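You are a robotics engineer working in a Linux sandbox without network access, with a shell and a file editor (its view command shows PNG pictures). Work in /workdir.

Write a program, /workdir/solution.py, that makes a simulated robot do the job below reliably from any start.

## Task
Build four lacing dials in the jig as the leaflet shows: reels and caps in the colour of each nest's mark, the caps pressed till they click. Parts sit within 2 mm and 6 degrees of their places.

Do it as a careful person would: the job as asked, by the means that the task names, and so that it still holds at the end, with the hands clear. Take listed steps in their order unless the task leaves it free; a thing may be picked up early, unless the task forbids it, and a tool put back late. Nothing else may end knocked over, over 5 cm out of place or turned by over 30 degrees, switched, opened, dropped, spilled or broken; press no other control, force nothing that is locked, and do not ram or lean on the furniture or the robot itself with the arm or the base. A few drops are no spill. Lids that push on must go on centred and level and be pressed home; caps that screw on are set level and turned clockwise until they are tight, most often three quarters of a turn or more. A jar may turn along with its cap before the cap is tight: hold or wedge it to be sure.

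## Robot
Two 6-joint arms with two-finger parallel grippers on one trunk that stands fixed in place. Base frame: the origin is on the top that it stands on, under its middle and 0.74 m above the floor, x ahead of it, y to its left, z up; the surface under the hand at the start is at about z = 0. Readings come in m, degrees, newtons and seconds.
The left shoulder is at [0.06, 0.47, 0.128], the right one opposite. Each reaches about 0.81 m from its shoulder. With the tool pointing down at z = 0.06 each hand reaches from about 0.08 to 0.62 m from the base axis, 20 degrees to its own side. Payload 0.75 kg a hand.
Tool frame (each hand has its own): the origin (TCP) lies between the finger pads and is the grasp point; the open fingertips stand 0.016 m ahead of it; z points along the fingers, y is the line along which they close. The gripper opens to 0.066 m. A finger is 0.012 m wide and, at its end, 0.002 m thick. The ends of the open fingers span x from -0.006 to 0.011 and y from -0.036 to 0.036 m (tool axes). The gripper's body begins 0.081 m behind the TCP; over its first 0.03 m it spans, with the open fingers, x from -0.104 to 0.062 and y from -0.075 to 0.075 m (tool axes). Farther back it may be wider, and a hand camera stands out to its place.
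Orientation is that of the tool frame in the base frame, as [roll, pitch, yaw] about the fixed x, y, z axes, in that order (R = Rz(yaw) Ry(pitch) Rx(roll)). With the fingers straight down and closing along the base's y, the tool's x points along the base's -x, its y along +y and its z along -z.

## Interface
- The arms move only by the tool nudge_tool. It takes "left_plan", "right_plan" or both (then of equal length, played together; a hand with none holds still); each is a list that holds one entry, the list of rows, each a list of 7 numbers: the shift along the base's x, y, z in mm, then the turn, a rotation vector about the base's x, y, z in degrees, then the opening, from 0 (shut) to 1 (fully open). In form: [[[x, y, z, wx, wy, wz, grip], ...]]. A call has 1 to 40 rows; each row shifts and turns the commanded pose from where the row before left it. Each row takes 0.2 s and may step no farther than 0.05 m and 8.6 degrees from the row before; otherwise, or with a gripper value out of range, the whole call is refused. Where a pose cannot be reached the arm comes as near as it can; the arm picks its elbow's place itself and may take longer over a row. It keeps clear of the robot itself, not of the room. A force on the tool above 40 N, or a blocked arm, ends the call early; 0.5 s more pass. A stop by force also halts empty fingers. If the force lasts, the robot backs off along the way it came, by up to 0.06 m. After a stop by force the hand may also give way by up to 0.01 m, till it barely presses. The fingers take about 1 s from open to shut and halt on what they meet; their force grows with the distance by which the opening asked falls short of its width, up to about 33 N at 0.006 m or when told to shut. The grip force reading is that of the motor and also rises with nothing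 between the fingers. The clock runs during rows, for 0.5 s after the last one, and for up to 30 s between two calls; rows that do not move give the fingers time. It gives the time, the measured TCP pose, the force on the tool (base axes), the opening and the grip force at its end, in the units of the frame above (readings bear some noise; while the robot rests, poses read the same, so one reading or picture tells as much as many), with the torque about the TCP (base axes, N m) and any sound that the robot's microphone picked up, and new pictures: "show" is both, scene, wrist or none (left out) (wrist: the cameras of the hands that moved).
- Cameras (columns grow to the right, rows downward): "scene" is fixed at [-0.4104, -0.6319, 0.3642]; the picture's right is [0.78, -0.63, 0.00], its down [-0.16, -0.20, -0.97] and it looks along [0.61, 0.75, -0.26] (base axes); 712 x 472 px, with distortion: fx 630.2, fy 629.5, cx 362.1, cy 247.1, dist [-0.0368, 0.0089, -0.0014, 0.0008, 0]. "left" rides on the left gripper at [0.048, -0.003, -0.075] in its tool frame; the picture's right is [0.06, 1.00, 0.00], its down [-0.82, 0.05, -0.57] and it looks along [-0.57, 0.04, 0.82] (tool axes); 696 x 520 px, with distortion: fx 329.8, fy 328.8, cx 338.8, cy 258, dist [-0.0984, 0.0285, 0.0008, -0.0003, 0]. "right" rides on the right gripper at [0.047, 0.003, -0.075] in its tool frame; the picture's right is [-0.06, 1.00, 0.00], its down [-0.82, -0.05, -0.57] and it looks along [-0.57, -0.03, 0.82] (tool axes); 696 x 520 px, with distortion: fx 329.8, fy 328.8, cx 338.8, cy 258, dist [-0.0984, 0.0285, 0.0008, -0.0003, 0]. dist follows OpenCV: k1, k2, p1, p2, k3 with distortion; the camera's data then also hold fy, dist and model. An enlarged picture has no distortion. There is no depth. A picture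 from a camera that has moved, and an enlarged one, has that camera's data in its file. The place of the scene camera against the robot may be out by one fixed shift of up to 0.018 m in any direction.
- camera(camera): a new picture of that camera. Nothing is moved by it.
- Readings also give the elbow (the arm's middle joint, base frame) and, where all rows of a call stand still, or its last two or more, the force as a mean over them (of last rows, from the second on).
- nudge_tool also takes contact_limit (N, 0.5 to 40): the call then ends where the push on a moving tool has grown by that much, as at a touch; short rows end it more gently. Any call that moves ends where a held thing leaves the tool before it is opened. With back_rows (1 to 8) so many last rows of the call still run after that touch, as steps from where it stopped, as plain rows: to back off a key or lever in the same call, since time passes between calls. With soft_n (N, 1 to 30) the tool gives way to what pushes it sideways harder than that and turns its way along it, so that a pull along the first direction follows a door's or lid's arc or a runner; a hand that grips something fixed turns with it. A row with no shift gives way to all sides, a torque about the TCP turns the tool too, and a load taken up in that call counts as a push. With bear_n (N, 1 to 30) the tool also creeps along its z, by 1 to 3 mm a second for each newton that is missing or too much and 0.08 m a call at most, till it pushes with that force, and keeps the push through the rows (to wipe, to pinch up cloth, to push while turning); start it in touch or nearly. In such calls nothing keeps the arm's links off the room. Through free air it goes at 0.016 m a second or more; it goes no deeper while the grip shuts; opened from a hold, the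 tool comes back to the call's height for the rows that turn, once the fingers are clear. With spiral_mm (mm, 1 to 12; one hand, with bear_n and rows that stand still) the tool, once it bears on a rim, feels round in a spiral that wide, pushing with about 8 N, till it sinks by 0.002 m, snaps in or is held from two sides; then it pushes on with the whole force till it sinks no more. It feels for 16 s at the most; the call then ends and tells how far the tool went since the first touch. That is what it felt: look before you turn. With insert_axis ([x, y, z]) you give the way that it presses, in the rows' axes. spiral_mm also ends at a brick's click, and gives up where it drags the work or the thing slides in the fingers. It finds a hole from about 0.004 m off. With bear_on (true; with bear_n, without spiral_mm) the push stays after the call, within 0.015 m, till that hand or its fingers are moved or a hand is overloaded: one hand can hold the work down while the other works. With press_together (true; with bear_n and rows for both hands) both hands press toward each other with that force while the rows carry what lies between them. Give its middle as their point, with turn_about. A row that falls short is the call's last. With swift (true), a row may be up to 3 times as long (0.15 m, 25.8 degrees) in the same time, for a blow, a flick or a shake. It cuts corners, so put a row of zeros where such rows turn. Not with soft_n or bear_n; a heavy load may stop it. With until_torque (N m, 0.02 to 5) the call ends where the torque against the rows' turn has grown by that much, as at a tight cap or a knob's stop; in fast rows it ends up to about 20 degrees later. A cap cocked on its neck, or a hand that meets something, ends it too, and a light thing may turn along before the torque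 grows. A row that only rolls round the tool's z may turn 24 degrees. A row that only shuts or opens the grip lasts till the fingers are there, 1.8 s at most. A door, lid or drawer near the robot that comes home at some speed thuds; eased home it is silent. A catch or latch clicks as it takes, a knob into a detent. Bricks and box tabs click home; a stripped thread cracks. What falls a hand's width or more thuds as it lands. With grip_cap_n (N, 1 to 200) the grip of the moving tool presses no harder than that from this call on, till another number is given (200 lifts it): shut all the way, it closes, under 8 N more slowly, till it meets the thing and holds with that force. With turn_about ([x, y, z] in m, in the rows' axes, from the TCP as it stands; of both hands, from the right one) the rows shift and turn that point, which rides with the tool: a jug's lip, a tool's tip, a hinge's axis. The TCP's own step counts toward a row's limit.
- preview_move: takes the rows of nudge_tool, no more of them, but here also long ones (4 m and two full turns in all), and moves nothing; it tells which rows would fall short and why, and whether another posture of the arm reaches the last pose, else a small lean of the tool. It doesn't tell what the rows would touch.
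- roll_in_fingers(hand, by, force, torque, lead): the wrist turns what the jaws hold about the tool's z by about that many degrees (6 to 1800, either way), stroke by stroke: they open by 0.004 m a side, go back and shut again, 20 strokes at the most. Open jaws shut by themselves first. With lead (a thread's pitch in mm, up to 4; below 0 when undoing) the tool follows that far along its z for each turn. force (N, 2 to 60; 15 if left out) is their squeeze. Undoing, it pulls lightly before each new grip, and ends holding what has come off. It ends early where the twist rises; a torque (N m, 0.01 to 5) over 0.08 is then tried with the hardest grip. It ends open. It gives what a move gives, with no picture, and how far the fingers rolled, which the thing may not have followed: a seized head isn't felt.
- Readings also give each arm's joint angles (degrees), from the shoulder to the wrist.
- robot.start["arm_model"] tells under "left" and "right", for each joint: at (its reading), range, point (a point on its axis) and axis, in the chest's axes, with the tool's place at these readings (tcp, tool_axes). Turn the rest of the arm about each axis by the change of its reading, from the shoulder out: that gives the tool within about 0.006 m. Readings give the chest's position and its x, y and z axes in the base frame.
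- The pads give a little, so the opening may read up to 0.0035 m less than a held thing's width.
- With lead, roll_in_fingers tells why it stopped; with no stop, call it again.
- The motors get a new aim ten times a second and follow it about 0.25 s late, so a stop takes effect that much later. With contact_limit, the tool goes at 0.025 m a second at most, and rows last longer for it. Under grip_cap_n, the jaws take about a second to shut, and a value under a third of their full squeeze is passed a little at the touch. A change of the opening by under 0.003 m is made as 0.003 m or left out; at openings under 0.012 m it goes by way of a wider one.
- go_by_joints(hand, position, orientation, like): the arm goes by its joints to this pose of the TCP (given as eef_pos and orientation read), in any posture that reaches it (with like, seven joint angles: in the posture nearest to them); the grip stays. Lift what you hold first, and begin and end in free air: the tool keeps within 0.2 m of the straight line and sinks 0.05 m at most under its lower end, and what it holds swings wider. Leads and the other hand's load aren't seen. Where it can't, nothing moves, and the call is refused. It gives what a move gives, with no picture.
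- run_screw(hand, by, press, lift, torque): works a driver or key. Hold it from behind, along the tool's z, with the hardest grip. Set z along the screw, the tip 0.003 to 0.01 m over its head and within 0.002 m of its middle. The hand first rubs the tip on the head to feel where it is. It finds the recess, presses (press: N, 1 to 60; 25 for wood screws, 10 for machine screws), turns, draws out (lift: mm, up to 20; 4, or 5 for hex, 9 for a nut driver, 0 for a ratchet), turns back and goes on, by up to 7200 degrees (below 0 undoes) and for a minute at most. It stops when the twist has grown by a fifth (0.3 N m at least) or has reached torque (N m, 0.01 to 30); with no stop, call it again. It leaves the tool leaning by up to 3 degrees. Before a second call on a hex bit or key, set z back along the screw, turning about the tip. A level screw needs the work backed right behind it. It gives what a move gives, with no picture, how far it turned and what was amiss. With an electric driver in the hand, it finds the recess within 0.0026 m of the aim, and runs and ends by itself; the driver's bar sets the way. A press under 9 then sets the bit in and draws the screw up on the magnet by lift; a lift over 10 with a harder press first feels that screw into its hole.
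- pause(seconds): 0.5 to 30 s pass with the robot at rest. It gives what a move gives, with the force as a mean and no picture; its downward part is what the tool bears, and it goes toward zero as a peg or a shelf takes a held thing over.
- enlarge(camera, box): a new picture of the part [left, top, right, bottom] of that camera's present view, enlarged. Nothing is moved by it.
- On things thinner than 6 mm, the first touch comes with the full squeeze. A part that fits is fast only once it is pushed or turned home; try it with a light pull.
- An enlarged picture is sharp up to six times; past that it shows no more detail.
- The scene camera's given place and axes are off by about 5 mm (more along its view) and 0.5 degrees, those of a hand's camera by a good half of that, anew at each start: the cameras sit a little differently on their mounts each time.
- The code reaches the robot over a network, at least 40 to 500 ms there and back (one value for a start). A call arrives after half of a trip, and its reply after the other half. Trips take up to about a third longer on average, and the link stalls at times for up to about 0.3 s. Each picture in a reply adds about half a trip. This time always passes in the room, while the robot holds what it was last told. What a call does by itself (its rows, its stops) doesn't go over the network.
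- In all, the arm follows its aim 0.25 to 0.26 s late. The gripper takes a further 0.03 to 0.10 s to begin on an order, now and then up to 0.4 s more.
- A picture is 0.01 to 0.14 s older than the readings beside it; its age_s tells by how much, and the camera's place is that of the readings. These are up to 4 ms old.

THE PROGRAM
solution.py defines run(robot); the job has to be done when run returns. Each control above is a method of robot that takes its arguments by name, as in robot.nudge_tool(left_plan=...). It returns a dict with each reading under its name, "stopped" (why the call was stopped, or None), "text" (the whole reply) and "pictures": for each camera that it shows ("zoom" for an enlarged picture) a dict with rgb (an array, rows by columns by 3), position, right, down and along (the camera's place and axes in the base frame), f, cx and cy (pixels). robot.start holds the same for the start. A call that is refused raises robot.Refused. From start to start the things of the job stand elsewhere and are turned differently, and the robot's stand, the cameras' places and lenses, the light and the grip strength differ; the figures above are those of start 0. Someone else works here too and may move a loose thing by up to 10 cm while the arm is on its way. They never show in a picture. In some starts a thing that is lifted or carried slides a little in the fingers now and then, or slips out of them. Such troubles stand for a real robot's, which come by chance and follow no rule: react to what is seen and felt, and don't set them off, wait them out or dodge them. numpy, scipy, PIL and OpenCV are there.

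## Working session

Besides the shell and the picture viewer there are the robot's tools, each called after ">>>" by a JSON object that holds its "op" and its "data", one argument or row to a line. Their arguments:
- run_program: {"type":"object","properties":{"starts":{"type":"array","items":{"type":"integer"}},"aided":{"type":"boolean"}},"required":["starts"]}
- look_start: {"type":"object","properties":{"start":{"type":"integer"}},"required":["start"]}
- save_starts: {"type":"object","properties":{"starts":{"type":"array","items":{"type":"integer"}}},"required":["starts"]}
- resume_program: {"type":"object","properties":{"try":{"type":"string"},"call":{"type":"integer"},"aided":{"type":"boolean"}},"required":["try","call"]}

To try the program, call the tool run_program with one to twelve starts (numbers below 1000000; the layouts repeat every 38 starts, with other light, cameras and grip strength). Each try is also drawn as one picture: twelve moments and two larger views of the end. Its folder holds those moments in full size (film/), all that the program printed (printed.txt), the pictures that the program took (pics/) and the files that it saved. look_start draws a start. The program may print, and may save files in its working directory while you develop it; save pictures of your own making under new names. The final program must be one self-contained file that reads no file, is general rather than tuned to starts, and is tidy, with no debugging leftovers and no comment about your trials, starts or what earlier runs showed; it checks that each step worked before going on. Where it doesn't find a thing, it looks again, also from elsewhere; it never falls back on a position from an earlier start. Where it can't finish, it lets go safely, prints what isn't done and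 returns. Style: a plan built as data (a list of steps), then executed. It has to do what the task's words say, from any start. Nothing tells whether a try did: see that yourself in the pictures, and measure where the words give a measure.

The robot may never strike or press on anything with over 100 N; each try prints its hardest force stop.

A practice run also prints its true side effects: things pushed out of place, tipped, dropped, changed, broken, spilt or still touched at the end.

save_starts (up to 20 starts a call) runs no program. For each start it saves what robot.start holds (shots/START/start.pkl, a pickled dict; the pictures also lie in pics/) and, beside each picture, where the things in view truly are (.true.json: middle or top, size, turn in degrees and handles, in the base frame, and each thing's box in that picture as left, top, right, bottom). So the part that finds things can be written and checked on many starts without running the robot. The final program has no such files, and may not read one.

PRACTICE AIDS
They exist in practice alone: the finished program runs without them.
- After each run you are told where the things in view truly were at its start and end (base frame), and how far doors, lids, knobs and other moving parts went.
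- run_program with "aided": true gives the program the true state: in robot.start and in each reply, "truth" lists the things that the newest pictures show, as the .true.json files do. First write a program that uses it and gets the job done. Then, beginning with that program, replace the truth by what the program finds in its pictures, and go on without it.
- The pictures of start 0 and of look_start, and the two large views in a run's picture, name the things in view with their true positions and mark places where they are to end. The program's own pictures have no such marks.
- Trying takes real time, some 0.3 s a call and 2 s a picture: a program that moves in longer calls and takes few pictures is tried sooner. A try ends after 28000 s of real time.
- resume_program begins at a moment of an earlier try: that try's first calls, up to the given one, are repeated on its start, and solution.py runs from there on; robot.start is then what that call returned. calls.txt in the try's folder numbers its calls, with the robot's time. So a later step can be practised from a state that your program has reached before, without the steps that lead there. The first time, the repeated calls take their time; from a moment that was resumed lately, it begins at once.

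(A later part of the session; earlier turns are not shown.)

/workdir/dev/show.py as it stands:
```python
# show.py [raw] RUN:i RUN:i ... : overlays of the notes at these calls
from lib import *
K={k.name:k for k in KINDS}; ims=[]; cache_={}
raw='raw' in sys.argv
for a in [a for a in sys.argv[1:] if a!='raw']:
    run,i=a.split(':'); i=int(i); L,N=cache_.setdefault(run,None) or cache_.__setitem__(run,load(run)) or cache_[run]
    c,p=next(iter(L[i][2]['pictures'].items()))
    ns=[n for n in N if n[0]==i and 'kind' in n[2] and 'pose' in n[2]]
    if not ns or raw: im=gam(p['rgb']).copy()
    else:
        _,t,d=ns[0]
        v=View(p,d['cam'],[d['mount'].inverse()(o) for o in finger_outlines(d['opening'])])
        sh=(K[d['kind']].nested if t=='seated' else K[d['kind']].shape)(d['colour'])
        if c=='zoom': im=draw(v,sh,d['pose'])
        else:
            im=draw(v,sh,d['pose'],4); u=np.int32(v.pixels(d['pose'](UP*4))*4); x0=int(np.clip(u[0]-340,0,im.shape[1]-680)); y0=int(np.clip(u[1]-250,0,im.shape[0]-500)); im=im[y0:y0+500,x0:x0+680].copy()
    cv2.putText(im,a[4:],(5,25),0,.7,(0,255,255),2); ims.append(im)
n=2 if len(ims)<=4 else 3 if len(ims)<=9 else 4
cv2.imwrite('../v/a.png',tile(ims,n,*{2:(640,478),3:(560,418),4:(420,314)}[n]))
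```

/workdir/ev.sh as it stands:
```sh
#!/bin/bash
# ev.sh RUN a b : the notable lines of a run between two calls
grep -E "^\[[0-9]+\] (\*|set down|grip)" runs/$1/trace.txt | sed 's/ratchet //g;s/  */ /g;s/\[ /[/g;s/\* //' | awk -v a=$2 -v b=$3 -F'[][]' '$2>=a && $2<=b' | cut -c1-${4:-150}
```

>>> {"op": "run_program", "data": {
  "starts": [34,9,20],
  "aided": true
}}

```text
start 34: the program ran to its end; ended at 1028 s after 569 calls; force stops 0; side effects: none; picture: runs/041_start34/film.png
truly, at the start (base frame, m): dial housing middle [0.093, 0.079, 0.01], turned 162.0 degrees; blue lace reel middle [0.115, 0.296, 0.008], turned -40.0 degrees; ratchet ring middle [0.156, -0.293, 0.004], turned -112.0 degrees; dial housing middle [0.176, -0.011, 0.01], turned 47.0 degrees; blue lace reel middle [0.281, 0.523, 0.008], turned -19.0 degrees; ratchet ring middle [0.395, -0.195, 0.004], turned 134.0 degrees; dial housing middle [0.242, 0.261, 0.01], turned -80.0 degrees; ratchet ring middle [0.191, -0.195, 0.004], turned 91.0 degrees; dial housing middle [0.209, 0.069, 0.01], turned 159.0 degrees; red lace reel middle [0.347, 0.259, 0.008], turned 169.0 degrees; ratchet ring middle [0.343, -0.306, 0.004], turned -158.0 degrees; blue dial cap middle [0.283, -0.464, 0.006], turned 51.0 degrees; red dial cap middle [0.284, -0.166, 0.006], turned 111.0 degrees; red dial cap middle [0.284, -0.247, 0.006], turned 167.0 degrees; leaflet middle [0.566, -0.025, 0.133], turned -93.0 degrees
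truly, at the end (base frame, m): dial housing middle [0.234, 0.269, 0.01], turned 43.0 degrees; blue lace reel middle [0.143, 0.203, 0.008], turned 19.0 degrees; ratchet ring middle [0.156, -0.293, 0.004], turned -112.0 degrees; dial housing middle [0.17, 0.127, 0.01], turned 95.0 degrees; blue lace reel middle [0.281, 0.523, 0.008], turned -19.0 degrees; ratchet ring middle [0.395, -0.195, 0.004], turned 134.0 degrees; dial housing middle [0.405, 0.167, 0.01], turned -71.0 degrees; red lace reel middle [0.268, 0.361, 0.008], turned 102.0 degrees; ratchet ring middle [0.191, -0.195, 0.004], turned 91.0 degrees; dial housing middle [0.455, -0.015, 0.01], turned -3.0 degrees; red lace reel middle [0.347, 0.259, 0.008], turned 169.0 degrees; ratchet ring middle [0.343, -0.306, 0.004], turned -158.0 degrees; blue dial cap middle [0.283, -0.464, 0.006], turned 51.0 degrees; blue dial cap middle [0.053, -0.185, 0.006], turned -88.0 degrees; red dial cap middle [0.284, -0.166, 0.006], turned 111.0 degrees; red dial cap middle [0.284, -0.247, 0.006], turned 167.0 degrees
[84] FLIPPED housing
[99] right housing 106 [-19  59] [-30 -36]
[109] the fingers missed the housing
[111] right housing 104 [-199  -43] [-119   50]
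[116] the housing does not show clearly
[122] RESULT None
[135] FLIPPED housing
[143] right housing 106 [ 47 -43] [-105   50]
[159] the left hand was stopped
[165] RESULT None
[177] FLIPPED reel
[184] right reel 116 [105 -43] [-119   50]
[205] RESULT None
[217] FLIPPED housing
[223] right housing 151 [-47 -43] [ 60  59]
[227] the housing does not show clearly
[233] right housing 148 [-66 -40] [ 60  59]
[253] RESULT None
[265] FLIPPED housing
[275] right housing 117 [ 98 -43] [-89  50]
[285] the fingers missed the housing
[287] right housing 105 [-69  59] [-29 -36]
[292] the housing does not show clearly
[326] RESULT None
[339] FLIPPED housing
[345] right housing 120 [ 93 -12] [-105   59]
[367] RESULT None
[379] FLIPPED housing
[385] right housing 152 [-85 -33] [-14  59]
[389] the housing lies otherwise than it seemed
[391] right housing 153 [-102  -40] [-14  59]
[395] the housing does not show clearly
[401] right housing 151 [-161  -40] [-14  59]
[405] the housing does not show clearly
[411] right housing 152 [105 -43] [-90  59]
[415] the housing lies otherwise than it seemed
[417] right housing 151 [ 80 -43] [-90  59]
[421] the housing does not show clearly
[427] right housing 150 [-151   23] [ 44 -44]
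[431] the housing does not show clearly
[437] right housing 151 [-62 -23] [-14  59]
[441] the housing lies otherwise than it seemed
[443] right housing 152 [-97 -12] [-14  59]
[447] the housing lies otherwise than it seemed
[449] right housing 152 [-121  -40] [-15  59]
[453] the housing does not show clearly
[459] right housing 151 [-193  -43] [-59  59]
[463] the housing does not show clearly
[469] right housing 158 [ 88 -23] [-14  59]
[473] the housing lies otherwise than it seemed
[475] right housing 151 [-147   23] [ 44 -44]
[480] the housing does not show clearly
[486] right housing 151 [-44 -23] [-14  59]
[496] the fingers missed the housing
[498] right housing 152 [ 92  33] [ 44 -44]
[502] the housing does not show clearly
[509] right housing 151 [-118  -40] [-14  59]
[513] the housing does not show clearly
[519] right housing 153 [-28 -12] [-59  59]
[529] the fingers missed the housing
[531] right housing 151 [-24 -12] [-59  59]
[535] the housing does not show clearly
[541] right housing 149 [-10 -12] [-75  59]
[561] RESULT None
[569] calls 570 pics 174 cpu 280 t [1027.5]

start 9: the program ran to its end; ended at 950 s after 478 calls; force stops 0; side effects: none; picture: runs/041_start9/film.png
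truly, at the start (base frame, m): dial housing middle [0.232, 0.01, 0.01], turned 6.0 degrees; blue lace reel middle [0.252, 0.215, 0.008], turned 90.0 degrees; ratchet ring middle [0.452, -0.063, 0.004], turned -107.0 degrees; dial housing middle [0.397, 0.2, 0.01], turned 79.0 degrees; blue lace reel middle [0.322, 0.108, 0.008], turned -140.0 degrees; ratchet ring middle [0.382, -0.155, 0.004], turned -7.0 degrees; dial housing middle [0.326, 0.333, 0.01], turned -147.0 degrees; red lace reel middle [0.24, 0.095, 0.008], turned 63.0 degrees; ratchet ring middle [0.385, -0.449, 0.004], turned -70.0 degrees; dial housing middle [0.208, 0.156, 0.01], turned -141.0 degrees; red lace reel middle [0.403, 0.064, 0.008], turned 100.0 degrees; ratchet ring middle [0.247, -0.383, 0.004], turned -140.0 degrees; blue dial cap middle [0.433, -0.308, 0.006], turned -145.0 degrees; blue dial cap middle [0.557, -0.391, 0.006], turned -13.0 degrees; red dial cap middle [0.197, -0.065, 0.006], turned 69.0 degrees; red dial cap middle [0.259, -0.182, 0.006], turned 84.0 degrees
truly, at the end (base frame, m): dial housing middle [0.203, 0.079, 0.01], turned 12.0 degrees; blue lace reel middle [0.252, 0.215, 0.008], turned 90.0 degrees; ratchet ring middle [0.452, -0.063, 0.004], turned -107.0 degrees; dial housing middle [0.34, 0.215, 0.01], turned 166.0 degrees; blue lace reel middle [0.322, 0.108, 0.008], turned -140.0 degrees; ratchet ring middle [0.382, -0.155, 0.004], turned -7.0 degrees; dial housing middle [0.436, 0.209, 0.015], turned -14.0 degrees; red lace reel middle [0.155, 0.187, 0.008], turned 126.0 degrees; ratchet ring middle [0.385, -0.449, 0.004], turned -70.0 degrees; dial housing middle [0.418, 0.307, 0.015], turned 33.0 degrees; red lace reel middle [0.403, 0.064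, 0.008], turned 100.0 degrees; ratchet ring middle [0.247, -0.383, 0.004], turned -140.0 degrees; blue dial cap middle [0.433, -0.308, 0.006], turned -145.0 degrees; blue dial cap middle [0.557, -0.391, 0.006], turned -13.0 degrees; red dial cap middle [0.197, -0.065, 0.006], turned 69.0 degrees; red dial cap middle [0.259, -0.182, 0.006], turned 84.0 degrees
[89] FLIPPED housing
[95] right housing 102 [-178  -43] [-14  50]
[99] the housing does not show clearly
[109] right housing 105 [  1  59] [-14 -36]
[119] the fingers missed the housing
[121] right housing 104 [-178    0] [-29  59]
[126] the housing lies otherwise than it seemed
[128] right housing 106 [-163  -23] [-14  50]
[149] RESULT None
[152] the housing is not where it was
[167] FLIPPED housing
[205] RESULT None
[220] FLIPPED reel
[226] right reel 123 [131 -43] [-119   50]
[247] RESULT None
[259] FLIPPED housing
[265] right housing 105 [122 -43] [-119   50]
[275] the fingers missed the housing
[277] right housing 107 [-45  59] [-29 -36]
[283] the housing does not show clearly
[289] right housing 106 [ 78 -43] [-119   50]
[299] the fingers missed the housing
[301] right housing 107 [102 -43] [-119   50]
[305] the housing does not show clearly
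[311] RESULT None
[324] FLIPPED housing
[331] right housing 105 [ 60 -43] [-14  50]
[351] RESULT None
[366] FLIPPED housing
[378] right housing 131 [-179  -23] [-15  59]
[382] the housing lies otherwise than it seemed
[384] right housing 105 [-27  59] [-14 -36]
[406] RESULT None
[419] FLIPPED housing
[426] right housing 122 [-153  -43] [ 44  50]
[430] the housing does not show clearly
[470] RESULT None
[478] calls 479 pics 149 cpu 242 t [949.5]

start 20: the program ran to its end; ended at 1279 s after 641 calls; force stops 0; side effects: none; picture: runs/041_start20/film.png
truly, at the start (base frame, m): dial housing middle [0.433, 0.035, 0.01], turned 14.0 degrees; ratchet ring middle [0.219, 0.07, 0.004], turned 31.0 degrees; dial housing middle [0.387, 0.342, 0.01], turned 141.0 degrees; blue lace reel middle [0.27, 0.229, 0.008], turned -35.0 degrees; ratchet ring middle [0.229, -0.208, 0.004], turned 44.0 degrees; dial housing middle [0.288, 0.476, 0.01], turned -58.0 degrees; red lace reel middle [0.43, 0.532, 0.008], turned 83.0 degrees; ratchet ring middle [0.212, -0.345, 0.004], turned -39.0 degrees; dial housing middle [0.373, 0.434, 0.01], turned 16.0 degrees; red lace reel middle [0.103, 0.251, 0.008], turned 7.0 degrees; ratchet ring middle [0.391, -0.315, 0.004], turned -147.0 degrees; blue dial cap middle [0.105, 0.0, 0.006], turned -149.0 degrees; blue dial cap middle [0.527, -0.14, 0.006], turned -17.0 degrees; red dial cap middle [0.169, -0.25, 0.006], turned 174.0 degrees; red dial cap middle [0.316, -0.07, 0.006], turned 138.0 degrees; leaflet middle [0.617, 0.193, 0.133], turned -80.0 degrees
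truly, at the end (base frame, m): dial housing middle [0.428, 0.242, 0.01], turned 71.0 degrees; blue lace reel middle [0.124, 0.57, 0.008], turned 130.0 degrees; ratchet ring middle [0.219, 0.07, 0.004], turned 31.0 degrees; dial housing middle [0.441, 0.145, 0.01], turned -141.0 degrees; blue lace reel middle [0.27, 0.229, 0.008], turned -35.0 degrees; ratchet ring middle [0.229, -0.208, 0.004], turned 44.0 degrees; dial housing middle [0.288, 0.476, 0.01], turned -58.0 degrees; red lace reel middle [0.43, 0.532, 0.008], turned 83.0 degrees; ratchet ring middle [0.212, -0.345, 0.004], turned -39.0 degrees; dial housing middle [0.481, 0.304, 0.01], turned 157.0 degrees; red lace reel middle [0.172, 0.199, 0.008], turned 116.0 degrees; ratchet ring middle [0.391, -0.315, 0.004], turned -147.0 degrees; blue dial cap middle [0.105, 0.0, 0.006], turned -149.0 degrees; blue dial cap middle [0.527, -0.14, 0.006], turned -17.0 degrees; red dial cap middle [0.169, -0.25, 0.006], turned 174.0 degrees; red dial cap middle [0.316, -0.07, 0.006], turned 138.0 degrees
ly
[231] right housing 152 [-165  -12] [-90 -12]
[235] the housing does not show clearly
[241] right housing 163 [-80 -33] [-44  59]
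[245] the housing lies otherwise than it seemed
[247] right housing 151 [-41 -12] [-44  59]
[251] the housing does not show clearly
[257] right housing 155 [-130  -40] [-119   59]
[261] the housing does not show clearly
[267] right housing 151 [-9 49] [ 15 -44]
[271] the housing does not show clearly
[277] right housing 151 [  4  33] [ 15  33]
[281] the housing lies otherwise than it seemed
[283] right housing 153 [-185  -12] [-90 -12]
[287] the housing does not show clearly
[293] right housing 153 [-47 -12] [-44  59]
[297] the housing lies otherwise than it seemed
[299] right housing 152 [-70 -12] [-44  59]
[303] the housing does not show clearly
[309] right housing 110 [ 56   0] [-60  59]
[313] the housing lies otherwise than it seemed
[315] right housing 151 [-149  -40] [-59  59]
[320] the housing does not show clearly
[326] right housing 152 [-170  -33] [-89 -33]
[330] the housing does not show clearly
[332] RESULT the housing does not show clearly
[344] FLIPPED reel
[350] right reel 115 [137 -43] [-119   50]
[371] RESULT None
[384] FLIPPED housing
[390] right housing 152 [-186   23] [  0 -44]
[394] the housing lies otherwise than it seemed
[396] right housing 152 [-48 -12] [-119   59]
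[400] the housing does not show clearly
[407] right housing 149 [ -3 -12] [-59  59]
[427] RESULT None
[440] FLIPPED housing
[446] right housing 105 [ 46 -43] [-90  50]
[457] the fingers missed the housing
[459] right housing 108 [ 46   0] [-105   59]
[463] the housing lies otherwise than it seemed
[465] right housing 106 [ 16 -43] [-90  50]
[469] the housing does not show clearly
[475] right housing 106 [ 18   0] [-105   59]
[485] the fingers missed the housing
[487] right housing 105 [ 16 -23] [-90  50]
[491] the housing does not show clearly
[497] RESULT None
[502] the housing lies otherwise than it seemed
[516] FLIPPED housing
[522] right housing 149 [-57 -23] [-60  59]
[543] right housing 105 [ 72 -43] [ 15  50]
[547] the housing does not show clearly
[553] right housing 106 [ 47 -33] [ 14  50]
[568] the left hand was stopped
[574] RESULT None
[586] FLIPPED housing
[592] right housing 151 [-107  -40] [-74  59]
[596] the housing does not show clearly
[602] right housing 152 [-7 49] [  0 -44]
[606] the housing does not show clearly
[612] right housing 147 [-182  -43] [-74  59]
[633] RESULT None
[641] calls 642 pics 193 cpu 277 t [1278.6]
```

```bash
cd /workdir && ./ev.sh 041_start34 385 465 160 | grep identify | head -24; cd dev && python3 show.py 041_start34:389 041_start34:395 041_start34:405 041_start34:421 041_start34:431 041_start34:441
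```

```text
[385] identify housing 0.83 0.87 [365.71 167.60 9.55] 152 0.5 [([360, 167, 9], -25.0, 152, [-0.013, 0.031])]
[389] identify housing 0.56 0.68 [362.22 184.40 9.62] 153 0.5 [([356, 184, 9], -52.0, 151, [-0.013, 0.032])]
[395] identify housing 0.62 0.63 [364.95 200.38 11.24] 146 2.1 [([360, 201, 9], -77.0, 152, [-0.013, 0.031])]
[401] identify housing 0.84 0.88 [385.72 220.58 10.82] 151 1.8 [([381, 221, 9], -123.0, 152, [-0.013, 0.031])]
[405] identify housing no 0.45 [386.28 220.83 9.57] [([403, 223, 9], -154.0, 152, [-0.013, 0.031])]
[411] identify housing 0.85 0.82 [434.70 204.38 8.91] 152 -0.1 [([429, 204, 9], 158.0, 152, [-0.013, 0.031])]
[415] identify housing 0.63 0.93 [439.86 187.91 10.75] 151 1.7 [([435, 187, 9], 131.0, 151, [-0.013, 0.031])]
[421] identify housing 0.57 0.49 [437.53 178.37 23.15] 154 14.0 [([432, 170, 9], 104.0, 152, [-0.013, 0.031])]
[427] identify housing 0.91 1.0 [418.73 150.38 9.26] 150 0.3 [([413, 150, 9], 64.0, 151, [-0.013, 0.032])]
[431] identify housing 0.64 0.45 [395.00 155.41 5.09] 135 -6.0 [([390, 147, 9], 28.0, 152, [-0.013, 0.031])]
[437] identify housing 0.85 0.99 [367.01 167.75 10.39] 151 1.4 [([361, 167, 9], -26.0, 152, [-0.013, 0.031])]
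[441] identify housing 0.85 0.81 [362.95 182.78 9.08] 152 0.0 [([357, 182, 9], -49.0, 152, [-0.013, 0.031])]
[447] identify housing 0.55 1.0 [366.27 200.36 8.20] 152 -0.9 [([360, 200, 9], -76.0, 151, [-0.013, 0.032])]
[453] identify housing 0.6 0.47 [376.48 211.07 16.06] 143 6.3 [([371, 214, 9], -104.0, 152, [-0.013, 0.031])]
[459] identify housing 0.86 0.9 [406.49 222.05 11.19] 151 2.2 [([402, 222, 9], -153.0, 152, [-0.013, 0.031])]
[463] identify housing 0.47 0.43 [425.73 210.02 4.47] 145 -4.9 [([423, 211, 9], 169.0, 151, [-0.013, 0.032])]
```

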